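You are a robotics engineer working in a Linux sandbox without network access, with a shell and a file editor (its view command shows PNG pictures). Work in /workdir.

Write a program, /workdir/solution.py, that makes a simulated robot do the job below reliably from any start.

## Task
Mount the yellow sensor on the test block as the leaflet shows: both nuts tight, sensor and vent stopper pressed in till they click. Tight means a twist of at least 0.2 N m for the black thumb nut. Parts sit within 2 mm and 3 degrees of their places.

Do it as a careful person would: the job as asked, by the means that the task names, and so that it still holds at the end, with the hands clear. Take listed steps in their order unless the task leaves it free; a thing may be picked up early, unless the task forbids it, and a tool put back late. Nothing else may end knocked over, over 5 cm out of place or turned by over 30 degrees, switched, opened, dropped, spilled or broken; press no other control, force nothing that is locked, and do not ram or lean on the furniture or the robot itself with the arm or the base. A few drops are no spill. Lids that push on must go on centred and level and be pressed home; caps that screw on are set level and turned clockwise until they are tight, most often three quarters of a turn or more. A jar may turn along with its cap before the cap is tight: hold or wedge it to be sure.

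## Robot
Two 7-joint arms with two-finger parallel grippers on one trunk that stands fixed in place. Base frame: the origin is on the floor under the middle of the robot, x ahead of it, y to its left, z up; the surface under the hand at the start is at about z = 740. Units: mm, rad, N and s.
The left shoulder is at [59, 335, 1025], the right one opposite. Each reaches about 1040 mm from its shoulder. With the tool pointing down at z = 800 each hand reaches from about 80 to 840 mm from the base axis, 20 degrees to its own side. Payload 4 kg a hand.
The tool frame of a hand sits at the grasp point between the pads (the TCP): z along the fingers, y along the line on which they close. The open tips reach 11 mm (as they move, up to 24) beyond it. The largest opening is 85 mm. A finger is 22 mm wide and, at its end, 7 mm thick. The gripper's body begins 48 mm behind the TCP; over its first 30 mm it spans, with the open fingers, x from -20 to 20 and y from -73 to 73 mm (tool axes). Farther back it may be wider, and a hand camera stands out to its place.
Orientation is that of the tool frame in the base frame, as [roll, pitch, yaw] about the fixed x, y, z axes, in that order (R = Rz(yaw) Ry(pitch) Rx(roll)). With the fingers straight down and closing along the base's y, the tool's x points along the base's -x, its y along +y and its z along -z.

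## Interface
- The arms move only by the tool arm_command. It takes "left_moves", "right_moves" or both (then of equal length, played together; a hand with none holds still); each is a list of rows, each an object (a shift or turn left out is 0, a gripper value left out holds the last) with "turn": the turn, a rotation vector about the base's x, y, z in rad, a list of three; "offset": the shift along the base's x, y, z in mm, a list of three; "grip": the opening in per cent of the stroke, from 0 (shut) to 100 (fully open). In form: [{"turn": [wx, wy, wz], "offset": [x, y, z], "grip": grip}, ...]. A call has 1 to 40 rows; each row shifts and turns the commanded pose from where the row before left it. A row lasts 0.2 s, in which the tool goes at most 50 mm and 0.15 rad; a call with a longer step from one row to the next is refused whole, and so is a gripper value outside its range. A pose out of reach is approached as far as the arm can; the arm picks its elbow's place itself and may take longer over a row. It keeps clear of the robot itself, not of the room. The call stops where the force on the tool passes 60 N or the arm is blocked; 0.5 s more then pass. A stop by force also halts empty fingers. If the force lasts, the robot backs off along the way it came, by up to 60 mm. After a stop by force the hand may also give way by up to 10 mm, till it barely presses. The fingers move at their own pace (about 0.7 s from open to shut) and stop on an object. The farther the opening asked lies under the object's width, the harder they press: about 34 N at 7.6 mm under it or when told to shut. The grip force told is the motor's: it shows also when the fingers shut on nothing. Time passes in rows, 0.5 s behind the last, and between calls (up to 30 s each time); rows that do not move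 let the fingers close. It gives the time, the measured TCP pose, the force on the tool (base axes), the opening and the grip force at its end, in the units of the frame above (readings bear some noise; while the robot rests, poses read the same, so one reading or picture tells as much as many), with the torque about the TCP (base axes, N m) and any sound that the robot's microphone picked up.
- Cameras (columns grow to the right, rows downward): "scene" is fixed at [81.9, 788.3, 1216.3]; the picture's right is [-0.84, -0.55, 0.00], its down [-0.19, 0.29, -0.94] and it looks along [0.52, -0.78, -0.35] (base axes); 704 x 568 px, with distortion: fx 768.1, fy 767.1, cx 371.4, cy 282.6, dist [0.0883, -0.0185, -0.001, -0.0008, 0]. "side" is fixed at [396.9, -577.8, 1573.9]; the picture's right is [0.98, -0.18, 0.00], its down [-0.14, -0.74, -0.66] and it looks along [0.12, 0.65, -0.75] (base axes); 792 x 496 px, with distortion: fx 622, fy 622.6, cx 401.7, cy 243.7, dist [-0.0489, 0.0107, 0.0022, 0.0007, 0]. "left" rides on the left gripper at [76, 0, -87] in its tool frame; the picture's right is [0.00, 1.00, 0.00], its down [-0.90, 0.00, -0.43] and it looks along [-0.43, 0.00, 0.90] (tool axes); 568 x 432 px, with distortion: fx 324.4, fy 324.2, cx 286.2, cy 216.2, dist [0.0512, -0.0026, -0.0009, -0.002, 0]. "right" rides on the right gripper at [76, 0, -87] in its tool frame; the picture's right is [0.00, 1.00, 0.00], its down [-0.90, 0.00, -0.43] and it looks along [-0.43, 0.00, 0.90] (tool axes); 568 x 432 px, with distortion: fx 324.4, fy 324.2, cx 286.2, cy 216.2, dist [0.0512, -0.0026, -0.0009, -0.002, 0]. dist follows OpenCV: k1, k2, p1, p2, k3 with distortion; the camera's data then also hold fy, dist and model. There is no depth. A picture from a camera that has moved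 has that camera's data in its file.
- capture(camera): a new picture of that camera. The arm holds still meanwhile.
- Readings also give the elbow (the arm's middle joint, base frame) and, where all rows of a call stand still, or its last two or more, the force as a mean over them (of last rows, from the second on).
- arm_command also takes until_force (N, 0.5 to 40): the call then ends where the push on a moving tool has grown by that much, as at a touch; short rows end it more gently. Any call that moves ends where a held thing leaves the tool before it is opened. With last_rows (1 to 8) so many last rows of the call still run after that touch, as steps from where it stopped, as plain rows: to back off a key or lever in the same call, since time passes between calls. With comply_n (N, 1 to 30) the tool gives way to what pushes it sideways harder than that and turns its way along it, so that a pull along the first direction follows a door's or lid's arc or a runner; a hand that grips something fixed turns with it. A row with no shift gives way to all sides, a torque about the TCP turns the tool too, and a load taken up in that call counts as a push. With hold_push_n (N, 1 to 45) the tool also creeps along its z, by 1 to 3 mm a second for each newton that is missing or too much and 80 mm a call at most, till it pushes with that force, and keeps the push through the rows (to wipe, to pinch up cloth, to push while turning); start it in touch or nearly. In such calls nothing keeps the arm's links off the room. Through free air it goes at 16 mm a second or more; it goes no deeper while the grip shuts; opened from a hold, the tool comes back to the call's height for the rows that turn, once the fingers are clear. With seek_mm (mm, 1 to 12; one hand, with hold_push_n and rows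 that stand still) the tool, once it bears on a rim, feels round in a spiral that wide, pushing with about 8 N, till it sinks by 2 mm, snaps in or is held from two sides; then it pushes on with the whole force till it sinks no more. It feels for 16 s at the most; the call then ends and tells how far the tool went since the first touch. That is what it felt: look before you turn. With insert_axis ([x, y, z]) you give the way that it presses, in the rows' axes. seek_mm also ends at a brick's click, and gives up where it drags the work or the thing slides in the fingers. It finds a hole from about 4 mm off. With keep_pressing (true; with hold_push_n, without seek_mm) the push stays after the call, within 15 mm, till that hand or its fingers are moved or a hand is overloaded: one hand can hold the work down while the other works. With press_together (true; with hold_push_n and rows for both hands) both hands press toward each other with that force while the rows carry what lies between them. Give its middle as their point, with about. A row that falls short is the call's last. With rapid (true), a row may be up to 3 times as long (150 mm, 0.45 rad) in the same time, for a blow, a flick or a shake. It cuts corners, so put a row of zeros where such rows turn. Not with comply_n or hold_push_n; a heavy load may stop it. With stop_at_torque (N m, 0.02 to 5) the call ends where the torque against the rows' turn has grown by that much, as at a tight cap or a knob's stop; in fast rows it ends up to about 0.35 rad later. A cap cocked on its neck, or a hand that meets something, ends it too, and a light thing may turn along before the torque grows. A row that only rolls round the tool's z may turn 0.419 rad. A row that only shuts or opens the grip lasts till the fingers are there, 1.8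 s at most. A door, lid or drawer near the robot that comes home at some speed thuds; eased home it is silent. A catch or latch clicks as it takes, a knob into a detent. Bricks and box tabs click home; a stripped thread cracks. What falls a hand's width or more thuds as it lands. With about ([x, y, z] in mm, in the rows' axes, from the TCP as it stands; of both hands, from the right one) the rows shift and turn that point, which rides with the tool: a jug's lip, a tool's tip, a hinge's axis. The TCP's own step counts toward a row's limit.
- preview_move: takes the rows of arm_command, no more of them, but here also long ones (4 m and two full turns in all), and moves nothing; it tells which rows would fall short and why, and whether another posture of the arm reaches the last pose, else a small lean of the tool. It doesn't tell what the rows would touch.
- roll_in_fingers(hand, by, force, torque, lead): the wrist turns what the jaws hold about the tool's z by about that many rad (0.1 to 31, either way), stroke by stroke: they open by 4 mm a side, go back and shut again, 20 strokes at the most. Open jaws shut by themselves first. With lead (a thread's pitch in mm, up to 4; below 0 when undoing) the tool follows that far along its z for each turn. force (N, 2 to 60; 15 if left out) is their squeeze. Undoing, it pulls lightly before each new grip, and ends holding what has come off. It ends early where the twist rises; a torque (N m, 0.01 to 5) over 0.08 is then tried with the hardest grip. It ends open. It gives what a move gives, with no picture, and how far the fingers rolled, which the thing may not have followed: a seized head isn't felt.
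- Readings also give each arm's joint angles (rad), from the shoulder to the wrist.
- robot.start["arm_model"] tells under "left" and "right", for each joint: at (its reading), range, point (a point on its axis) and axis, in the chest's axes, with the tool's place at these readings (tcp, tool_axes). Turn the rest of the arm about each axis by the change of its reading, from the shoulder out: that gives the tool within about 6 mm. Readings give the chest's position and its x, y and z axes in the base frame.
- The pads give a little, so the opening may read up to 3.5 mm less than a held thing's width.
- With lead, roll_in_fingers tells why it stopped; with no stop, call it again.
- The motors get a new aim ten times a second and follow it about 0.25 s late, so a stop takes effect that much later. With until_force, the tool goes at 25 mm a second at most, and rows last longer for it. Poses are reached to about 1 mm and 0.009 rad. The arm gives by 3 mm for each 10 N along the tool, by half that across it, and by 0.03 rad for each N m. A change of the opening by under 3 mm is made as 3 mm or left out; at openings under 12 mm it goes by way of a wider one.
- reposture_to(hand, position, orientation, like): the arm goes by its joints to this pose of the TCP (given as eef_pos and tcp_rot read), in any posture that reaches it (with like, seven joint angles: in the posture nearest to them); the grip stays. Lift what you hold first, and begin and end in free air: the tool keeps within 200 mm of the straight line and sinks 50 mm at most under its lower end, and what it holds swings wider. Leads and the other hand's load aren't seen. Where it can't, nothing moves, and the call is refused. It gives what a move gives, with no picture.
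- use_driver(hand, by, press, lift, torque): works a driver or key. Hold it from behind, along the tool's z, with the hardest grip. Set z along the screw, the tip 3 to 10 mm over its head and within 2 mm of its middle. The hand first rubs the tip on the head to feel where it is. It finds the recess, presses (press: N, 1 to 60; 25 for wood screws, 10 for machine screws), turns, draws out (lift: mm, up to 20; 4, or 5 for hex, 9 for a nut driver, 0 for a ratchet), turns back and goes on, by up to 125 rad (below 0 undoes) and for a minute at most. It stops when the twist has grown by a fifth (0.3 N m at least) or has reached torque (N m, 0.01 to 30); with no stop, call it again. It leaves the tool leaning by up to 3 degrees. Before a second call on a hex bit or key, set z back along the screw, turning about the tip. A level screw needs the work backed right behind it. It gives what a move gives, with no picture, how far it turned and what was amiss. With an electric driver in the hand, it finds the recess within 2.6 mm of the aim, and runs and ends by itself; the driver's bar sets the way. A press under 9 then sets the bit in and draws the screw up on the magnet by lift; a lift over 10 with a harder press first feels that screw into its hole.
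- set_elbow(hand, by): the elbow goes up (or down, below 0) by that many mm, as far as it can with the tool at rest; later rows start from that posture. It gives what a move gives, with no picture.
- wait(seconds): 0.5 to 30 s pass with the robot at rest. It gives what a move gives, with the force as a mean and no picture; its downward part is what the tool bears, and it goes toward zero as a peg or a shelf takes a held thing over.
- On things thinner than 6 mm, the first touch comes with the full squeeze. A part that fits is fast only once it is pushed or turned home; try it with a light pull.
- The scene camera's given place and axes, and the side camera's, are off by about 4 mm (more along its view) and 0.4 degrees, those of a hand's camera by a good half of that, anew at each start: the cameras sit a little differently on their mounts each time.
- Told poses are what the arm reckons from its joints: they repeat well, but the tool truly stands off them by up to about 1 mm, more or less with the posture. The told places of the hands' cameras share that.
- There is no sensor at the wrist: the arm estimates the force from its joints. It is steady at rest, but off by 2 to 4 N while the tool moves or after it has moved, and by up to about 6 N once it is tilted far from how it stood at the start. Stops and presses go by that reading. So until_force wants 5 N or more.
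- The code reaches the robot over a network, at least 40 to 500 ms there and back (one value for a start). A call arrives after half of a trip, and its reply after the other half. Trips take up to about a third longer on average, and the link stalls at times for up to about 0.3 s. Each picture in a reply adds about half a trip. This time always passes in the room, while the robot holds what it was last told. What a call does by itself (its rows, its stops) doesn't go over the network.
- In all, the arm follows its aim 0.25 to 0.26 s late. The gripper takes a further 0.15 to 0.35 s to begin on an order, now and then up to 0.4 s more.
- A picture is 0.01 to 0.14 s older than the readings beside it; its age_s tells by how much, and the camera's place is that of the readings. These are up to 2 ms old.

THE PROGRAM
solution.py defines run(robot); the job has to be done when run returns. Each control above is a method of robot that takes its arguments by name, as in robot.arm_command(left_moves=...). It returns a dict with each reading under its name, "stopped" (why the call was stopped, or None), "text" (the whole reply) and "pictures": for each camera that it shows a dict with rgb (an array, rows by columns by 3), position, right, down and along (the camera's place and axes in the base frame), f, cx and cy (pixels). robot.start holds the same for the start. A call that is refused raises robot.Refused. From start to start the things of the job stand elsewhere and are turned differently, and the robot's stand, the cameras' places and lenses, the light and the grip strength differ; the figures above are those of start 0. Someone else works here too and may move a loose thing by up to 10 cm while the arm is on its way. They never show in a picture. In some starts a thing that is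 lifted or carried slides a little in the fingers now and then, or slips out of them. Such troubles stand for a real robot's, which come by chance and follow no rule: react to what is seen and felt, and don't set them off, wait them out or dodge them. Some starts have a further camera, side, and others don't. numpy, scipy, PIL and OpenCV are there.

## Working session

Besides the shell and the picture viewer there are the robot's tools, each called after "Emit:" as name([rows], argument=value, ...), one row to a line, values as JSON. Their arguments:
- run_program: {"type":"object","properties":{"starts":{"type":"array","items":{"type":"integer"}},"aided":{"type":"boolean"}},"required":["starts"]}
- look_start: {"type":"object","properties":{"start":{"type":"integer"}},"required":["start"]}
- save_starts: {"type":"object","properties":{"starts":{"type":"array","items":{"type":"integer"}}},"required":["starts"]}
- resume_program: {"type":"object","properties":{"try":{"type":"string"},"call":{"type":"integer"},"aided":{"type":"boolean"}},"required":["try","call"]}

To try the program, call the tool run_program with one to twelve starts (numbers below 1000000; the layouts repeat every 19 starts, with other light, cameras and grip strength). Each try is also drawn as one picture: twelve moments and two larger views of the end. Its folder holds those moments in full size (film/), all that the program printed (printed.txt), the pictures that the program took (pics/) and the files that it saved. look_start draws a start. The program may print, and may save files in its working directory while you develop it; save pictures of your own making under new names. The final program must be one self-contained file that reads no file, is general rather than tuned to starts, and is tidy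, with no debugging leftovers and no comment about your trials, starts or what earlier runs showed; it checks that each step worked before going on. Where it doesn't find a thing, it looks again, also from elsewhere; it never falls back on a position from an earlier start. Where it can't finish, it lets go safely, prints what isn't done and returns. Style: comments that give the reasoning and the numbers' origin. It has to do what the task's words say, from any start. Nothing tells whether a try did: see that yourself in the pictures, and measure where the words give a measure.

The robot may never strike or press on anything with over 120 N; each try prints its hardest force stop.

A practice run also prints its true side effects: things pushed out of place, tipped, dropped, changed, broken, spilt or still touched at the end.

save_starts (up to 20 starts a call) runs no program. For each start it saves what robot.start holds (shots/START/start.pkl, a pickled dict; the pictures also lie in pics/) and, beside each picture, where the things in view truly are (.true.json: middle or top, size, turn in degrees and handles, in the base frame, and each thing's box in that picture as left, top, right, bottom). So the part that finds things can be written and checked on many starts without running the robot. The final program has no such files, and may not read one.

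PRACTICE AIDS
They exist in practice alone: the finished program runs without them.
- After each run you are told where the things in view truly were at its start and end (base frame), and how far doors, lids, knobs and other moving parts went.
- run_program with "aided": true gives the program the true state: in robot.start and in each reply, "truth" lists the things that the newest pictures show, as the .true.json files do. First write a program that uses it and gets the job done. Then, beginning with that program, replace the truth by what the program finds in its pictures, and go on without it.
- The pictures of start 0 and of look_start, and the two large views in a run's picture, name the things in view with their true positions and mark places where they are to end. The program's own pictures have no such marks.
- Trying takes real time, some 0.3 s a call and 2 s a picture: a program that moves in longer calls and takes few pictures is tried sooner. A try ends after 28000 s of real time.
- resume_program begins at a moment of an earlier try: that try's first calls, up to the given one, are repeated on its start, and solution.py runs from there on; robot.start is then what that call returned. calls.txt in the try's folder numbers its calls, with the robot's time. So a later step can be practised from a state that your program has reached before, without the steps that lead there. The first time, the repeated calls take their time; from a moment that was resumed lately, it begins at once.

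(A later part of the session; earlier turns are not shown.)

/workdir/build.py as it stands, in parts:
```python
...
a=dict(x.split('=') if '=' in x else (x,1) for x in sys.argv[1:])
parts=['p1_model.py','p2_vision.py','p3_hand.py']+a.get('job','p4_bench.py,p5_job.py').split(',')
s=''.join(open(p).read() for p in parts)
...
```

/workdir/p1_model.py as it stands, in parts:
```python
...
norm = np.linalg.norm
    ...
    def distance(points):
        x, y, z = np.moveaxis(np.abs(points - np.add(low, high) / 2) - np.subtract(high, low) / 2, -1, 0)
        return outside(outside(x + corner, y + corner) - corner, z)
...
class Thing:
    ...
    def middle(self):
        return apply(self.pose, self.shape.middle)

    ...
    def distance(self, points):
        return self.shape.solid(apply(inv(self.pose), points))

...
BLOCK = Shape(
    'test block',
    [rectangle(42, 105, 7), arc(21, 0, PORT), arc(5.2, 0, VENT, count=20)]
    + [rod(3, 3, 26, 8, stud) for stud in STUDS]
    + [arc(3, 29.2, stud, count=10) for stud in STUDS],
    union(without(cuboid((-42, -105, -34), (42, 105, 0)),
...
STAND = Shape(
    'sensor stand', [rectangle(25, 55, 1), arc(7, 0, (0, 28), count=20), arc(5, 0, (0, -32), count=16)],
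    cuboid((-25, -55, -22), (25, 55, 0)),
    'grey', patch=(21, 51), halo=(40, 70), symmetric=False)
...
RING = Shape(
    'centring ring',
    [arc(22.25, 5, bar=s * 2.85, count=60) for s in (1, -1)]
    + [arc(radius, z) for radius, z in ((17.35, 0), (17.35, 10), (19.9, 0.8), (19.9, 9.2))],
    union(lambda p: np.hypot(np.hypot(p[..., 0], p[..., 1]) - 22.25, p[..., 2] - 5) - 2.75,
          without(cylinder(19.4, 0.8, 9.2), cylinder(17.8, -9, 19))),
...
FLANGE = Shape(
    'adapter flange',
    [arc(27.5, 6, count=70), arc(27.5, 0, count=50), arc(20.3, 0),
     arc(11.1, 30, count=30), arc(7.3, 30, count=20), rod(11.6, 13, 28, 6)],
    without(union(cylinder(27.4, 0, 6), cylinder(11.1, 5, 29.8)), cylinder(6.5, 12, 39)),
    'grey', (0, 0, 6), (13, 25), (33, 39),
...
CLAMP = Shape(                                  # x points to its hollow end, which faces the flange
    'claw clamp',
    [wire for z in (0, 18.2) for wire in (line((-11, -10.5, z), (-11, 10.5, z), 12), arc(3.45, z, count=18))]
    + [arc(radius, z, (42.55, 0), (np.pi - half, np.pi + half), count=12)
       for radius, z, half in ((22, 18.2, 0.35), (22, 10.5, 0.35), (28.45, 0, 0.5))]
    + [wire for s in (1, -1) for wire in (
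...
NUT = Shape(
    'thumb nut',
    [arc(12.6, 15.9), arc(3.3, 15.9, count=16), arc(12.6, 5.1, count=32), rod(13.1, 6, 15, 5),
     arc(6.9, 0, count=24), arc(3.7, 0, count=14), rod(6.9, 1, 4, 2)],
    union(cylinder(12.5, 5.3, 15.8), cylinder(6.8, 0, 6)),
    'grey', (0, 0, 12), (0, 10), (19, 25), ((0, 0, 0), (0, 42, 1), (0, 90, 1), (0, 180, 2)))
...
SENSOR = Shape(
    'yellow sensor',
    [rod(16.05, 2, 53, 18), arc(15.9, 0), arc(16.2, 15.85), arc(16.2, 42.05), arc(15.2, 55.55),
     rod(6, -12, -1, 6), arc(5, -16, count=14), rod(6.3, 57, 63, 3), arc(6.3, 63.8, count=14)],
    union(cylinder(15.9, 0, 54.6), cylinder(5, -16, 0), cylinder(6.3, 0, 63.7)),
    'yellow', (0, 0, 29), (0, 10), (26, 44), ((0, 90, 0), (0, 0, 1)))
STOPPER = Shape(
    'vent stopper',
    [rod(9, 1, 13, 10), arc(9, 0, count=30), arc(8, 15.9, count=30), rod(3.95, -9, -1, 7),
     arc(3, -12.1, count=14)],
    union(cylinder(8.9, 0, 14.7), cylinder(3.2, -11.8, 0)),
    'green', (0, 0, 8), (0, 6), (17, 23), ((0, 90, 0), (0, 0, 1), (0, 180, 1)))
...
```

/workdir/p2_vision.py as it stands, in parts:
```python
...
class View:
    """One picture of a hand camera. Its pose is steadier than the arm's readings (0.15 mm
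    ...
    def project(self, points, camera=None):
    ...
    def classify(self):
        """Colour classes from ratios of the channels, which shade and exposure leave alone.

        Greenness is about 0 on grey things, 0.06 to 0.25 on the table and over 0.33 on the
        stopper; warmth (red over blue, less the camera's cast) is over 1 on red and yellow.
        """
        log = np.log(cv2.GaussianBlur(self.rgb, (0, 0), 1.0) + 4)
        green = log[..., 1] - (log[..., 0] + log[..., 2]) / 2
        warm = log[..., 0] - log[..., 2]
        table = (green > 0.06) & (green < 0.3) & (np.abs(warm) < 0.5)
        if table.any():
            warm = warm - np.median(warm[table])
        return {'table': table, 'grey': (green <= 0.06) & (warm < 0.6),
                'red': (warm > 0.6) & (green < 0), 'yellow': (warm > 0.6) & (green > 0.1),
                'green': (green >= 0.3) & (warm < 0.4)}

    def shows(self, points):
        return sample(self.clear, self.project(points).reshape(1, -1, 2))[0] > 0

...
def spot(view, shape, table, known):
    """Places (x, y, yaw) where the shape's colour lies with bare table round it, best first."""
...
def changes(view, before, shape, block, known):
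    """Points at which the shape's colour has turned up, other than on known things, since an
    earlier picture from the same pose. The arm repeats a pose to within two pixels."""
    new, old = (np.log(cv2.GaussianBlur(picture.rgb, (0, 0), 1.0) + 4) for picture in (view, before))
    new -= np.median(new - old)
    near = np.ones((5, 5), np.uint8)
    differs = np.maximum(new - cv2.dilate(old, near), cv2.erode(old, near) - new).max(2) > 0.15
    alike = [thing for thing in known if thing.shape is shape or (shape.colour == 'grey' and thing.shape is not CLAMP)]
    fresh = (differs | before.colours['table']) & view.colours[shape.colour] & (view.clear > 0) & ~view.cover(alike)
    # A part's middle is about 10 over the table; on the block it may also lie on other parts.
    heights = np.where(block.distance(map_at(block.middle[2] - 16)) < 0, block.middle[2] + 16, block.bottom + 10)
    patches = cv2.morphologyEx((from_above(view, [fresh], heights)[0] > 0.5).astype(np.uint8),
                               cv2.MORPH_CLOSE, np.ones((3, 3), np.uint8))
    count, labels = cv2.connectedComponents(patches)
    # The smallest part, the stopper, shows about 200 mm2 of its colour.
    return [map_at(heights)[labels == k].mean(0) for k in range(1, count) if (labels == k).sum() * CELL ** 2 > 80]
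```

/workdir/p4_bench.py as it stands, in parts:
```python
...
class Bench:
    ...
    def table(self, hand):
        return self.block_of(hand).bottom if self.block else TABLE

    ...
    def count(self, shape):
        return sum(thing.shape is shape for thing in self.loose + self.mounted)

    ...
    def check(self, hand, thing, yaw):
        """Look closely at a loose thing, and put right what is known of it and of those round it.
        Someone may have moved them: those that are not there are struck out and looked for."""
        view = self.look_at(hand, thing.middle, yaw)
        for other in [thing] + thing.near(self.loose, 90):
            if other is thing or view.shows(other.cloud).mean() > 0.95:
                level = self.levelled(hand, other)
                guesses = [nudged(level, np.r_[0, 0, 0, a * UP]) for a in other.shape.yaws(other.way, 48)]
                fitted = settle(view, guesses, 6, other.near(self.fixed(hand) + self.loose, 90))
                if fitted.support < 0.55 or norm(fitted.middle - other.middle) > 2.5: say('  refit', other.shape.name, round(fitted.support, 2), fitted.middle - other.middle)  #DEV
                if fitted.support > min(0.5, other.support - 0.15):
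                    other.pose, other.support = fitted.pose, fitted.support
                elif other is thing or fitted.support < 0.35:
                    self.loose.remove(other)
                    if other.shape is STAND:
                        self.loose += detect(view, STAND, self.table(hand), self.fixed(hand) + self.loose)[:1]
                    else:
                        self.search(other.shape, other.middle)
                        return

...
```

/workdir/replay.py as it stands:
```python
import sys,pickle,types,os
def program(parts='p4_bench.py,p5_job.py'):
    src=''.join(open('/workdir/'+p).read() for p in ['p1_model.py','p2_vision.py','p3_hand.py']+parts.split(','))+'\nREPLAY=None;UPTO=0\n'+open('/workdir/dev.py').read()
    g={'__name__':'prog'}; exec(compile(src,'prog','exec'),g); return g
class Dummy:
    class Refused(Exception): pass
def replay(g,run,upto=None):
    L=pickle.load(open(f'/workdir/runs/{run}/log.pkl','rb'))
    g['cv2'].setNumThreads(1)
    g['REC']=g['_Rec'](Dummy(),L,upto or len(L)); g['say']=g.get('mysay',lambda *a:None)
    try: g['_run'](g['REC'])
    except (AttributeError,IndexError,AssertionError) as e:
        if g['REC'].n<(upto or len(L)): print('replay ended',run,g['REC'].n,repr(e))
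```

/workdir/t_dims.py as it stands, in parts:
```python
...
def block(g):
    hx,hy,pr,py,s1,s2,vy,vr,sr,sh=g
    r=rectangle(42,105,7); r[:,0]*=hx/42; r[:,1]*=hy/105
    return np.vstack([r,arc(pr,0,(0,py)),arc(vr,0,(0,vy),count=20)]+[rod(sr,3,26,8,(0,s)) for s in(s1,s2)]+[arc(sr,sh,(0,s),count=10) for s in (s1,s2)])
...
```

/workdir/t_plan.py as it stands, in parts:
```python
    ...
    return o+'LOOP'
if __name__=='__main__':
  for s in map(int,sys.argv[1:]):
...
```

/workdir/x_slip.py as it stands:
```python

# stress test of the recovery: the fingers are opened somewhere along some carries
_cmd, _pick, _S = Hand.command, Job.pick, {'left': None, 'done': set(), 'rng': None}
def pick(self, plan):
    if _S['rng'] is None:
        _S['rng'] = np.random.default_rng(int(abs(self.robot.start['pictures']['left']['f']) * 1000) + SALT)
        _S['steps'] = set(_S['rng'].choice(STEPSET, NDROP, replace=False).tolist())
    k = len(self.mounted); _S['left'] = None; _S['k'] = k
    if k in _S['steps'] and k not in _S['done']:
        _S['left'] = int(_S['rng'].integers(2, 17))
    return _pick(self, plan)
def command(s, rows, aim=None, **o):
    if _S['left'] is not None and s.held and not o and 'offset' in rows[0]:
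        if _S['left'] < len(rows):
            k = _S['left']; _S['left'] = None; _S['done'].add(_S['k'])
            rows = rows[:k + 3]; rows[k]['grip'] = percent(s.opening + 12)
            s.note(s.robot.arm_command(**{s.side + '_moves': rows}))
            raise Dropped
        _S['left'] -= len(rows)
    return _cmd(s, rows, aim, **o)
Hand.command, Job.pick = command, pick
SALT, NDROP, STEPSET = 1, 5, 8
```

```bash
cd /workdir; python3 - <<'E'
s=open('replay.py').read()
s=s.replace("    g['cv2'].setNumThreads(1)\n","    g['cv2'].setNumThreads(1)\n    if not any(l[0]=='preview_move' for l in L): g['Hand'].can_follow=lambda s,p:True\n")
open('replay.py','w').write(s)
E
cat > t_clut.py <<'E'
from replay import *
import numpy as np,cv2
g=program(); ims=[]
class Done(Exception): pass
def assemble(self):
    im=np.zeros(self.bare.shape+(3,),np.uint8); im[self.bare]=(0,90,0); im[self.seen&~self.bare]=(120,120,120); im[...,2]=np.maximum(im[...,2],np.clip(self.clutter*1.0+(self.clutter>0)*60,0,255))
    L=g['REC'].log; t=[t for l in L for t in l[2].get('truth',[]) if 'leaflet' in t['name']][:1]
    print(RUN,self.block.middle.round(),[(q['centre'],q['size'],q['yaw']) for q in t], 'foot',g['MAP'][self.leaflet][:,0].min() if self.leaflet.any() else None,g['MAP'][self.leaflet][:,1].min() if self.leaflet.any() else None,g['MAP'][self.leaflet][:,1].max() if self.leaflet.any() else None)
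    ims.append(im[::-1,::-1]); raise Done
g['Job'].assemble=assemble
for RUN in sys.argv[2:]:
    try: replay(g,RUN)
    except Done: pass
cv2.imwrite(sys.argv[1],np.hstack(ims))
E
(python3 t_clut.py v/c0.png 039_start33 039_start31 & python3 t_clut.py v/c1.png 029_start17 030_start26; wait); python3 -c "
import cv2,numpy as np
cv2.imwrite('/workdir/v/c.png',np.vstack([cv2.imread('/workdir/v/c0.png'),cv2.imread('/workdir/v/c1.png')]))"
```

```text
029_start17 [679.  65. 774.] [([966.0, 61.0, 873.0], [420.0, 193.0, 265.0], -92.0)] foot 870.0 -194.0 322.0
030_start26 [ 580. -134.  774.] [([933.0, 550.0, 873.0], [420.0, 193.0, 265.0], -90.0)] foot 826.0 -440.0 80.0
039_start33 [580. -86. 775.] [([880.0, -152.0, 873.0], [420.0, 193.0, 265.0], -88.0)] foot 788.0 -456.0 86.0
039_start31 [579.  65. 775.] [([899.0, 89.0, 873.0], [420.0, 193.0, 265.0], -95.0)] foot 806.0 -194.0 388.0
```

View /workdir/v/c.png

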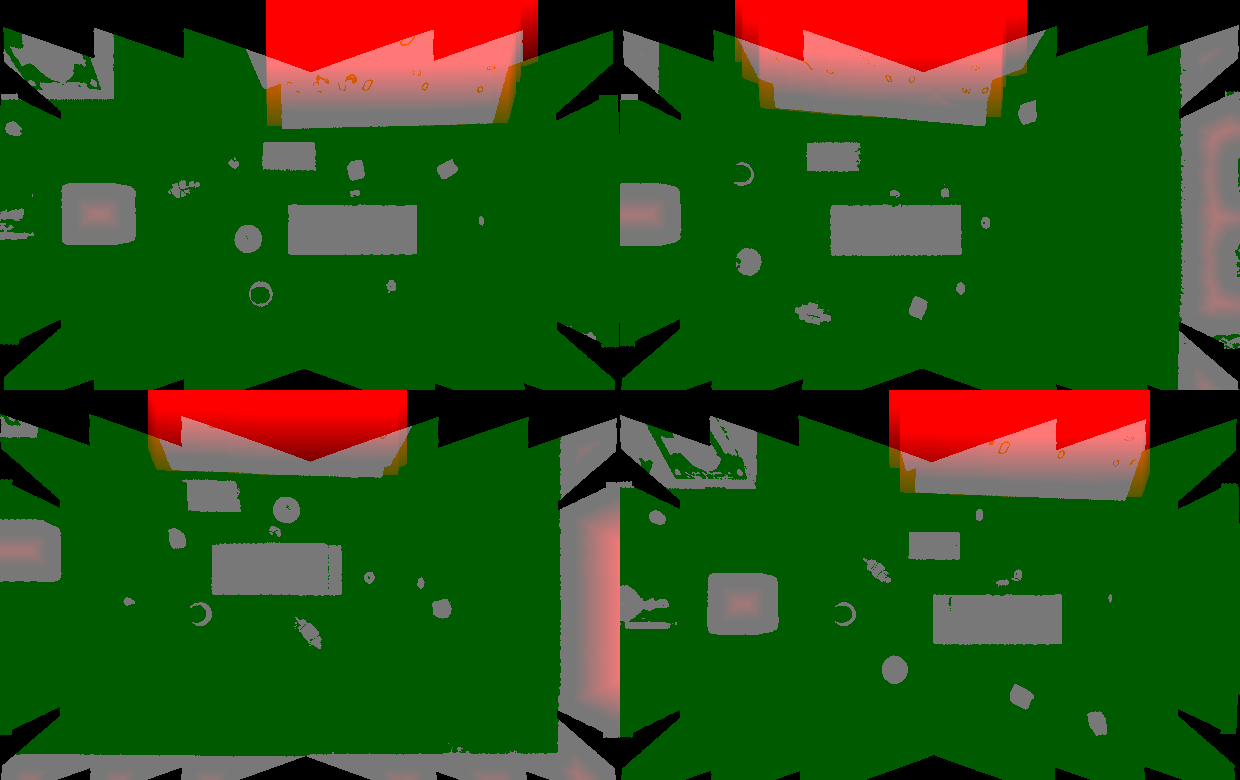

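```bash
cd /workdir; cat > t_cand.py <<'E'
from replay import *
import numpy as np,glob,cv2
g=program(); globals().update({k:v for k,v in g.items() if not k.startswith('__')}); _unpack=g['_unpack']
SH={s.name:s for s in (RING,FLANGE,CLAMP,NUT,SENSOR,STOPPER,STAND,BLOCK)}
def V(t): return View(dict(t[0],rgb=cv2.imdecode(t[0]['rgb'],1)),t[1],t[2])
def load():
    for f in sorted(glob.glob('obs/search_0*.pkl')):
        for d in pickle.load(open(f,'rb')):
            d['v'],d['b']=V(d['view']),V(d['before']); d['sh']=SH[d['shape']]; d['blk']=Thing(BLOCK,d['block']); d['kn']=[Thing(SH[n],p) for n,p in d['known']]
            tr=[np.array(t['centre']) for t in d['truth']]; same=[t.middle for t in d['kn'] if t.shape is d['sh']]
            d['lost']=[c for c in tr if all(norm((c-m)[:2])>12 for m in same)]
            yield d
if __name__=='__main__':
  for d in load():
    v=d['v']; a=[np.array([x,y,750]) for x,y,_ in spot(v,d['sh'],740,[d['blk']]+d['kn'])]; b=changes(v,d['b'],d['sh'],d['blk'],d['kn'])
    f=lambda P:' '.join(('*' if any(norm((p-c)[:2])<30 for c in d['lost']) else '')+'%d,%d'%tuple((p-d['blk'].middle)[:2]) for p in P)
    print(d['run'][-2:],d['n'],d['shape'][-6:],'lost',[(tuple((c-d['blk'].middle).round().astype(int).tolist()),bool(v.shows(c[None])[0])) for c in d['lost']],'S:',f(a),'C:',f(b))
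E
python3 t_cand.py | cut -c1-260
```

```text
31 45 g ring lost [((97, 244, -30), True)] S: *95,243 261,220 247,183 310,479 C: -29,493 *93,242 235,199 326,469 383,545
31 59 g ring lost [((89, 219, -30), True)] S: *88,217 224,-163 C: *86,203
31 91 flange lost [((-55, 261, -20), True)] S: *-55,263 223,-156 C: *-53,249 -3,-129 226,-176 270,-18 285,-45 285,-35 313,104
31 123  clamp lost [((-95, 65, -26), True)] S: *-95,63 C: *-96,64
31 134  clamp lost [((-95, 66, -26), True)] S: *-97,63 C: *-96,63
31 258 mb nut lost [((124, -234, -23), False)] S: 210,-166 C: 6,-35 16,49
31 274 mb nut lost [((124, -234, -23), True)] S: *123,-248 218,-38 206,-158 210,-113 214,-81 C: 10,66 39,85 15,-23 38,-36 47,-101 *124,-248
32 41 g ring lost [((-145, -4, -29), True)] S: *-144,-4 308,220 214,-34 C: -48,13 -48,81
32 75 flange lost [((-34, 161, -19), True)] S: *-33,159 223,-33 313,216 231,-57 C: *-34,145 -24,440 198,113 204,-21
32 111  clamp lost [((51, -262, -25), True)] S: *50,-264 *45,-243 *52,-286 C: 
32 216 mb nut lost [((-34, -16, 12), True)] S: 258,461 C: -49,61 *-26,-27 200,-10 308,-30 325,-132 370,85 363,-88 393,135
32 224 mb nut lost [((-34, -16, 12), True)] S: 201,150 -365,-122 -366,-197 -366,-161 C: *-46,-34 -12,129 *-28,-15 8,66
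32 232 mb nut lost [((-34, -16, 12), True)] S: 201,151 -365,-121 -367,-206 -366,-149 -366,-178 C: *-29,-14 6,71
32 240 mb nut lost [((-34, -16, 12), True)] S: 200,149 -365,-123 -366,-155 -366,-192 -367,-212 C: *-30,-15 0,129 5,71 38,-18 39,39 48,-39 48,31
32 248 mb nut lost [((-34, -16, 12), True)] S: 201,148 -365,-113 -367,-141 -366,-181 -367,-159 C: -359,-174 -359,-97 *-31,-15 6,71 38,-34 38,59 326,-216
32 256 mb nut lost [((-34, -16, 12), True)] S: 201,149 -366,-128 -367,-197 -367,-157 -367,-174 C: *-31,-15 5,72
32 264 mb nut lost [((-34, -16, 12), True)] S: 201,149 -366,-129 -367,-210 -367,-153 -367,-182 C: *-30,-14 15,-126 9,-94 1,-38 5,72 48,31 48,93
32 272 mb nut lost [((-34, -16, 12), True)] S: 201,150 -366,-121 -366,-165 -366,-195 -366,-144 C: -359,-162 *-30,-13 5,71 38,-43
32 280 mb nut lost [((-34, -16, 12), True)] S: 201,150 -365,-118 -367,-145 -367,-197 -367,-171 C: -359,-119 -2,129 *-28,-15 3,71
32 288 mb nut lost [((-34, -16, 12), True)] S: 201,149 -365,-130 -367,-186 -367,-210 -366,-157 C: *-46,-35 0,129 *-28,-15 4,71
32 296 mb nut lost [((-34, -16, 12), True)] S: 200,149 -366,-132 -367,-178 -367,-154 -367,-206 C: 3,128 *-29,-15 4,71 38,-22 39,56
33 41 g ring lost [((-127, 183, -30), True)] S: *-128,182 325,187 C: 
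33 71 flange lost [((-12, 174, -20), True)] S: *-12,173 327,179 215,136 C: *-11,166 47,57
33 88 flange lost [((45, 202, -20), True)] S: *45,200 231,-272 226,121 238,-299 228,-247 C: *44,200 47,110 202,114 219,7 253,80 260,16 285,-88 275,-24 288,9 297,74 311,-130 360,-99
33 128  clamp lost [((111, -5, -26), True)] S: *110,-6 C: *98,-9
33 215 mb nut lost [((21, -174, -27), True)] S: *20,-172 215,-221 212,131 210,-268 C: -47,-44 -39,-23 12,63 *20,-172 18,-15 245,100 291,10 362,-97
33 229 mb nut lost [((21, -174, -27), True)] S: *20,-171 215,-219 212,132 212,-272 C: -14,129 10,67 *21,-172 17,-19 218,33 254,87 290,10 299,74 363,-99
34 41 g ring lost [((67, 221, -29), True)] S: *66,216 260,-128 C: 46,99 46,42 274,55 278,-82 284,118 292,51 325,92 357,117
34 71 flange lost [((-130, 131, -19), True)] S: *-130,129 C: *-125,123
34 127  clamp lost [((-100, -251, -25), True)] S: *-101,-252 *-93,-236 C: *-102,-252
34 142  clamp lost [((-35, 62, 9), True)] S:  C: *-36,66
35 41 g ring lost [((108, 332, -30), True)] S: *106,332 303,479 C: 27,427 *93,312 319,471
35 71 flange lost [((71, 117, -17), True)] S: *65,138 89,150 276,488 228,34 360,225 C: -47,62 -39,23 *71,136 263,136 252,505 310,533
35 89 flange lost [((71, 117, -17), True)] S: 308,132 226,103 C: -49,33 -41,27 *69,117 211,46
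35 97 flange lost [((71, 117, -17), True)] S: 225,102 308,132 C: -49,29 -41,2 -41,56 -3,427 59,422 *69,116 209,59 254,527
35 105 flange lost [((71, 117, -17), True)] S: 225,102 308,132 C: 10,422 56,422 *70,117 209,62 253,528
35 113 flange lost [((71, 117, -17), True)] S: 225,102 308,132 C: -49,30 -30,488 0,424 *70,117 211,50 254,524
35 121 flange lost [((71, 117, -17), True)] S: 311,132 225,102 C: -49,31 -41,29 43,-17 44,50 *69,117 220,23 251,80 255,526 267,73 275,92
35 129 flange lost [((71, 117, -17), True)] S: 225,102 307,132 C: *69,117
35 137 flange lost [((71, 117, -17), True)] S: 305,132 225,103 C: -49,7 -7,11 *69,117
35 145 flange lost [((71, 117, -17), True)] S: 308,132 225,102 C: -49,30 -41,29 5,422 56,422 *70,117 210,50 254,526
35 153 flange lost [((71, 117, -17), True)] S: 225,102 307,132 C: *70,117
35 180 flange lost [((-50, 255, -18), True)] S: 306,488 C: *-53,251 334,469
35 191 flange lost [((-53, 262, -18), True)] S: 306,487 C: *-56,259 9,436 333,470
35 199 flange lost [((-53, 262, -18), True)] S: 307,486 C: *-55,259 12,428 321,469
35 207 flange lost [((-53, 262, -18), True)] S: 308,487 C: *-56,259
35 220 flange lost [((-54, 269, -18), True)] S: 308,488 C: *-57,267
36 41 g ring lost [((-89, 152, -30), True)] S: *-86,150 219,193 226,216 -371,164 C: *-91,133 *-83,165 -2,457 95,505 191,159
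36 73 flange lost [((143, 5, -20), True)] S: *146,4 204,36 192,-201 C: -1,128 *146,9
36 89 flange lost [((86, 87, -20), True)] S: *86,85 -367,-113 -131,-571 -365,-488 *109,81 C: -59,-52 -29,-14 44,-60 *85,86
36 142  clamp lost [((52, 190, -26), True)] S: *54,190 -12,435 68,430 C: *51,184
36 235 mb nut lost [((-70, -44, -27), True)] S: *-70,-43 192,-37 -367,-88 266,-244 186,-200 C: *-69,-44 -11,-28
36 306 mb nut lost [((-28, -283, -27), True)] S: *-27,-283 186,-200 -367,-270 -363,-292 C: -228,-559 -110,-562 -55,-561 -10,-562 64,-561
36 320 mb nut lost [((-98, -242, -27), True)] S: *-96,-243 186,-200 -367,-268 -363,-290 C: -257,-555 -194,-560 *-96,-243
```

```bash
cd /workdir; awk -F'[][]' '$2>=205 && $2<=330' runs/039_start32/trace.txt | sed 's/np.float64//; s/array//' | cut -c1-200 | head -50; echo; awk -F'[][]' '$2>=250' runs/039_start31/trace.txt | sed 's/np.float64//; s/array//' | cut -c1-200 | head -40
```

```text
[206]   sits 0.86 [-0.04  0.03  0.07] [ 0.04 -0.49  0.  ] (630,22,800 y-63 t0) (564,-246,748 y179 t0)
[208] thumb nut right 0.02 [ 564.16 -246.36  752.12] 0.81 err [ 0.2 -0.4  0.1] w 25.6 lean [0. 0.] stage None
[211]   grip 25.9 18.0
[213] DROPPED thumb nut [ -0. -28.  57.] (630,22,800 y-63 t0) (597,-50,787 y-118 t90)
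[220]   examine thumb nut [604.12 -62.66 790.11] (0.69, (90.0), ([1. , 0.1, 0.5])) (630,22,800 y-63 t0) (597,-51,786 y-118 t90)
[222]   refit thumb nut 0.49 [ 1.3   0.28 -0.  ]
[228]   examine thumb nut [602.24 -50.62 790.11] (0.7, (90.0), ([1. , 0.2, 0.5])) (630,22,800 y-63 t0) (597,-51,786 y-118 t90)
[230]   refit thumb nut 0.46 [-0.15  1.13  0.  ]
[236]   examine thumb nut [601.54 -49.66 790.11] (0.73, (90.0), ([0.9, 0.3, 0.8])) (630,22,800 y-63 t0) (597,-51,786 y-118 t90)
[238]   refit thumb nut 0.47 [0.27 0.44 0.  ]
[244]   examine thumb nut [600.09 -50.72 787.73] (0.72, (90.0), ([1.1, 0.4, 0.3])) (630,22,800 y-63 t0) (597,-51,786 y-118 t90)
[246]   refit thumb nut 0.45 [0.14 0.61 0.  ]
[252]   examine thumb nut [599.36 -50.62 787.55] (0.72, (90.0), ([1. , 0.2, 0.8])) (630,22,800 y-63 t0) (597,-51,786 y-118 t90)
[254]   refit thumb nut 0.43 [-0.17  0.9  -0.  ]
[260]   examine thumb nut [599.16 -50.38 787.96] (0.65, (90.0), ([1.1, 0.1, 0.1])) (630,22,800 y-63 t0) (597,-51,786 y-118 t90)
[260]   examine thumb nut [599.18 -37.05 812.96] None (630,22,800 y-63 t0) (597,-51,786 y-118 t90)
[262]   refit thumb nut 0.48 [-0.1   0.83  0.  ]
[268]   examine thumb nut [600.62 -49.26 790.11] (0.69, (90.0), ([1.1, 0.1, 0.4])) (630,22,800 y-63 t0) (597,-51,786 y-118 t90)
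[270]   refit thumb nut 0.43 [-0.3   0.83 -0.  ]
[276]   examine thumb nut [600.63 -48.98 790.11] (0.72, (90.0), ([1. , 0. , 0.3])) (630,22,800 y-63 t0) (597,-51,786 y-118 t90)
[278]   refit thumb nut 0.45 [-0.25  0.75  0.  ]
[284]   examine thumb nut [602.17 -50.47 790.11] (0.71, (90.0), ([ 0.9, -0. ,  0.8])) (630,22,800 y-63 t0) (597,-51,786 y-118 t90)
[286]   refit thumb nut 0.37 [0.13 0.83 0.  ]
[292]   examine thumb nut [602.64 -50.93 790.11] (0.73, (90.0), ([1. , 0.1, 0.8])) (630,22,800 y-63 t0) (597,-51,786 y-118 t90)
[294]   refit thumb nut 0.39 [ 0.58  0.74 -0.  ]
[300]   examine thumb nut [601.82 -51.07 790.11] (0.71, (90.0), ([1.1, 0. , 0.5])) (630,22,800 y-63 t0) (597,-51,786 y-118 t90)
[302] thumb nut right 7.68 [601.56 -52.72 787.2 ] 0.7 err [1.1 0.2 1.2] w 25.6 lean [ 8. 55.] stage (([470., -40.]), 1)
[305]   grip 25.9 17.9
[308]   in hand 0.76 0.77 0.88 [-1.45 -0.04  1.75] [-0. -2. -0.] true [ 1.7 -0.8 -1.2] (630,22,800 y-63 t0) (467,-38,776 y-149 t41)
[316]   examine thumb nut [470.   -40.   753.63] (0.67, (42.0), ([ 0.6,  0. , -0.3])) (630,22,800 y-63 t0) (467,-37,751 y-150 t43)
[318] thumb nut right 0.75 [468.75 -38.95 753.63] 0.74 err [ 0.4  0.3 -0.3] w 25.6 lean [42.  0.] stage None
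[321]   grip 25.9 20.7
[324]   in hand 0.66 0.66 0.66 [ 0.03 -0.07  0.01] [-0.  0.  0.] true [ 0.5  0.4 -0. ] (630,22,800 y-63 t0) (631,-62,824 y-136 t2)
[326]   lowered [-0.31  0.01 -0.62] [-1.1  0.3  1.7]
[329]   rolled 14.486  None (630,22,800 y-63 t0) (630,-62,804 y114 t0)

[250] thumb nut left 0.16 [ 592.78 -108.34  753.05] 0.58 err [-0.2 -0.3  1. ] w 25.6 lean [0. 0.] stage None
[253]   grip 25.9 18.3
[255] DROPPED thumb nut [ 2. 12. 58.] (699,-168,753 y-7 t90) (468,-60,748 y-85 t0)
[262]   examine thumb nut [595.39 115.15 791.04] None (703,-169,752 y-8 t90) (468,-60,748 y-85 t0)
[262]   examine thumb nut [595.65  96.22 816.04] None (703,-169,752 y-8 t90) (468,-60,748 y-85 t0)
[266]   examine thumb nut [585.87  29.74 791.04] None (703,-169,752 y-8 t90) (468,-60,748 y-85 t0)
[266]   examine thumb nut [586.94  18.14 816.04] None (703,-169,752 y-8 t90) (468,-60,748 y-85 t0)
[271]   examine thumb nut [ 788.67 -101.33  750.  ] None (703,-169,752 y-8 t90) (468,-60,748 y-85 t0)
[271]   examine thumb nut [ 774.35 -101.64  775.  ] None (703,-169,752 y-8 t90) (468,-60,748 y-85 t0)
[280]   examine thumb nut [594.32  41.42 791.04] None (703,-169,752 y-8 t90) (468,-60,748 y-85 t0)
[280]   examine thumb nut [592.14  65.7  816.04] None (703,-169,752 y-8 t90) (468,-60,748 y-85 t0)
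[284]   examine thumb nut [590.06 131.62 791.04] None (703,-169,752 y-8 t90) (468,-60,748 y-85 t0)
[284]   examine thumb nut [588.46 143.71 816.04] None (703,-169,752 y-8 t90) (468,-60,748 y-85 t0)
[288]   examine thumb nut [618.    29.   791.04] None (703,-169,752 y-8 t90) (468,-60,748 y-85 t0)
[288]   examine thumb nut [612.62  54.96 816.04] None (703,-169,752 y-8 t90) (468,-60,748 y-85 t0)
[292]   examine thumb nut [618.62 150.48 763.63] None (703,-169,752 y-8 t90) (468,-60,748 y-85 t0)
[292]   examine thumb nut [613.86 158.78 788.63] None (703,-169,752 y-8 t90) (468,-60,748 y-85 t0)
[297]   examine thumb nut [626.2  -36.   751.04] None (703,-169,752 y-8 t90) (468,-60,748 y-85 t0)
[297]   examine thumb nut [620.86  -7.43 776.04] None (703,-169,752 y-8 t90) (468,-60,748 y-85 t0)
[302]   examine thumb nut [796.  27. 750.] None (703,-169,752 y-8 t90) (468,-60,748 y-85 t0)
[302]   examine thumb nut [771.9   48.47 775.  ] None (703,-169,752 y-8 t90) (468,-60,748 y-85 t0)
[306]   examine thumb nut [793.43  -2.29 750.  ] None (703,-169,752 y-8 t90) (468,-60,748 y-85 t0)
[306]   examine thumb nut [769.62  22.42 775.  ] None (703,-169,752 y-8 t90) (468,-60,748 y-85 t0)
[311]   examine thumb nut [788. -55. 750.] (0.58, (77.0), ([ 93.7, 130.6,   0.3])) (703,-169,752 y-8 t90) (468,-60,748 y-85 t0)
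[311]   examine thumb nut [764.79 -24.46 775.  ] (0.52, (106.0), ([ 83.3, 164.7,   8.3])) (703,-169,752 y-8 t90) (468,-60,748 y-85 t0)
[313]   sits 0.79 [ 0.74  0.73 -0.38] [ 0.12 -0.01  0.  ] (581,80,793 y-113 t0)
[316]   refit thumb nut 0.54 [-0.31 -1.17 -0.  ]
[316] thumb nut left 0.0 [467.11 -60.51 753.04] 0.54 err [-0.9 -0.5  1. ] w 25.6 lean [0. 0.] stage None
[319]   grip 25.6 18.4
[322]   in hand 0.68 0.69 0.69 [-0.39 -0.    0.17] [ 0.   0.5 -0. ] true [-0.  -0.1  0.3] (703,-169,752 y-8 t90) (580,123,824 y-56 t1)
[324]   lowered [ 0.17  0.02 -0.92] [ 0.4 -0.5  0.8]
[327]   rolled 13.963  None (703,-169,752 y-8 t90) (580,122,804 y-142 t0)
[329]   rolled 12.566  None (703,-169,752 y-8 t90) (580,122,802 y-143 t0)
[331]   rolled 11.816 the twist at the wrist rose to None (703,-169,752 y-8 t90) (580,122,800 y-88 t0)
[333]   rolled 0.035 the twist at the wrist rose to None (703,-169,752 y-8 t90) (580,122,800 y-92 t0)
[336]   sits 0.82 [ 0.27  0.06 -0.63] [-0.05  0.1   0.  ] (703,-169,752 y-8 t90) (580,122,800 y-92 t0)
```

```bash
cd /workdir; cat > t_cand2.py <<'E'
__name__='x'; exec(open('t_cand.py').read())
for d in load():
    if d['sh'] is not NUT or d['n'] in (224,232,256,272,280,288): continue
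    v=d['v']; lum=np.log(cv2.GaussianBlur(v.rgb,(0,0),1.0).mean(2)+4); t=np.median(lum[v.colours['table']])
    def L(p):
        u=v.project(np.array(p,float)[None])[0].round().astype(int); w=lum[max(u[1]-5,0):u[1]+6,max(u[0]-5,0):u[0]+6][v.colours['grey'][max(u[1]-5,0):u[1]+6,max(u[0]-5,0):u[0]+6]]
        return '%.2f/%.2f'%tuple(np.percentile(w-t,(50,90))) if w.size else '-'
    P=changes(v,d['b'],d['sh'],d['blk'],d['kn'])
    print(d['run'][-2:],d['n'],'table',round(float(np.exp(t))-4),'true',[L(c+[0,0,4]) for c in [np.array(t['centre']) for t in d['truth']] if v.shows(c[None])[0]],'false',[L(p) for p in P if d['blk'].distance(p)<30 and all(norm((p-c)[:2])>30 for c in d['lost'])])
E
python3 t_cand2.py; grep -h "survey" runs/0[23]*/trace.txt | cut -c1-150 | sort | uniq -c | sort -rn | head -30
```

```text
31 258 table 95 true ['-0.11/-0.03'] false ['-', '0.52/0.62']
31 274 table 96 true ['-1.22/-0.88', '-0.63/-0.51'] false ['-0.55/-0.50', '0.53/0.56', '0.42/0.49', '0.35/0.48', '0.41/0.45']
32 216 table 86 true ['-0.43/-0.41', '-0.57/-0.26'] false ['-0.36/-0.31']
32 240 table 91 true ['-0.54/-0.06', '-0.82/-0.53'] false ['-0.13/-0.06', '0.34/0.45', '0.52/0.56', '0.45/0.48', '0.52/0.56', '0.39/0.46']
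32 248 table 88 true ['-0.53/-0.10', '-0.77/-0.51'] false ['0.34/0.43', '0.57/0.59', '0.41/0.45']
32 264 table 84 true ['-0.53/-0.07', '-0.84/-0.51'] false ['0.60/0.65', '0.60/0.65', '0.66/0.68', '0.36/0.45', '0.46/0.50', '0.34/0.44']
32 296 table 96 true ['-0.47/0.10', '-0.82/-0.50'] false ['-0.13/-0.09', '0.30/0.46', '0.57/0.60', '0.41/0.44']
33 215 table 87 true ['-0.74/-0.55', '-0.30/0.19'] false ['0.75/0.79', '0.76/0.79', '-0.24/0.16', '0.51/0.67']
33 229 table 91 true ['-0.74/-0.61', '-0.29/0.29'] false ['0.04/0.06', '-0.40/-0.07', '0.53/0.66']
36 235 table 99 true ['-0.56/-0.45', '-0.55/-0.47'] false ['-0.34/-0.25']
36 306 table 95 true ['-0.48/-0.42'] false []
36 320 table 100 true ['-0.30/-0.24'] false []
     11 [32] survey [] []
      4 [36] survey [] []
      3 [32] survey [('opper', 0.58)] []
      2 [32] survey [('opper', 0.64)] []
      2 [32] survey [('opper', 0.61)] []
      2 [32] survey [('opper', 0.59)] []
      1 [36] survey [('ensor', 0.64), ('opper', 0.64), ('b nut', 0.64)] []
      1 [35] survey [('opper', 0.64), ('b nut', 0.6)] []
      1 [35] survey [('opper', 0.59)] []
      1 [34] survey [] []
      1 [34] survey [] ['vent stopper']
      1 [34] survey [('opper', 0.64)] []
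      1 [34] survey [('opper', 0.6)] []
      1 [34] survey [('ensor', 0.62)] []
      1 [32] survey [('opper', 0.65)] []
      1 [32] survey [('opper', 0.63)] []
      1 [32] survey [('opper', 0.6)] []
      1 [32] survey [('opper', 0.56)] []
      1 [32] survey [('ensor', 0.65), ('opper', 0.64)] []
      1 [32] survey [('ensor', 0.65), ('opper', 0.59)] []
      1 [32] survey [('ensor', 0.64), ('opper', 0.64)] []
      1 [32] survey [('ensor', 0.64), ('clamp', 0.62)] []
```

```bash
cd /workdir; cat > ed.py <<'E'
def sub(f,old,new):
    s=open(f).read(); assert s.count(old)==1,(f,old,s.count(old)); open(f,'w').write(s.replace(old,new))
def between(f,a,b):
    s=open(f).read(); i=s.index(a); return s[i:s.index(b,i)]
E
python3 - <<'E'
from ed import *
f='p4_bench.py'
sub(f,'''                if fitted.support > min(0.5, other.support - 0.15):
                    other.pose, other.support = fitted.pose, fitted.support
                elif other is thing or fitted.support < 0.35:
''','''                # Faint or half hidden, it still gets 0.35; then it has to be just where it was.
                if fitted.support > (0.33 if norm(fitted.middle - other.middle) < 2.5 else 0.5):
                    other.pose, other.support = fitted.pose, fitted.support
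                elif other is thing or fitted.support < 0.33:
''')
f='p2_vision.py'
sub(f,'''        if table.any():
            warm = warm - np.median(warm[table])
        return {'table': table, 'grey': (green <= 0.06) & (warm < 0.6),
''','''        light = log.mean(2)
        if table.any():
            warm, light = warm - np.median(warm[table]), light - np.median(light[table])
        return {'table': table, 'grey': (green <= 0.06) & (warm < 0.6), 'dark': light < 0.1,
''')
sub(f,'''    # A part's middle is about 10 over the table;''','''    if shape is NUT:                            # darker than the table, unlike shadows on the block
        fresh &= view.colours['dark']
    # A part's middle is about 10 over the table;''')
E
python3 t_cand.py | grep nut | cut -c1-200 | sed 's/S:.*C:/C:/'; python3 build.py job=p4_bench.py,p5_job.py,x_slip.py
```

```text
31 258 mb nut lost [((124, -234, -23), False)] C: 
31 274 mb nut lost [((124, -234, -23), True)] C: 35,94 38,-35 *124,-248
32 216 mb nut lost [((-34, -16, 12), True)] C: -49,61 *-34,-20 193,86 198,0 205,-101 310,-28
32 224 mb nut lost [((-34, -16, 12), True)] C: *-46,-34 -12,129 *-31,-14
32 232 mb nut lost [((-34, -16, 12), True)] C: *-31,-14
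32 240 mb nut lost [((-34, -16, 12), True)] C: 0,129 *-31,-14 38,-18 39,39 48,-39 48,31
32 248 mb nut lost [((-34, -16, 12), True)] C: -359,-174 -359,-97 *-31,-14 38,-33 38,59 325,-215
32 256 mb nut lost [((-34, -16, 12), True)] C: *-31,-14
32 264 mb nut lost [((-34, -16, 12), True)] C: *-31,-14 15,-126 9,-94 48,31 48,93
32 272 mb nut lost [((-34, -16, 12), True)] C: -359,-162 *-31,-14 38,-37
32 280 mb nut lost [((-34, -16, 12), True)] C: -359,-119 -2,129 *-31,-14
32 288 mb nut lost [((-34, -16, 12), True)] C: *-46,-35 0,129 *-31,-14
32 296 mb nut lost [((-34, -16, 12), True)] C: 3,128 *-31,-14 39,56
33 215 mb nut lost [((21, -174, -27), True)] C: *20,-172
33 229 mb nut lost [((21, -174, -27), True)] C: -14,129 *21,-172
36 235 mb nut lost [((-70, -44, -27), True)] C: *-69,-44
36 306 mb nut lost [((-28, -283, -27), True)] C: -228,-559 -110,-562 -55,-561 -10,-562 64,-561
36 320 mb nut lost [((-98, -242, -27), True)] C: -257,-555 -194,-560 *-96,-243
```

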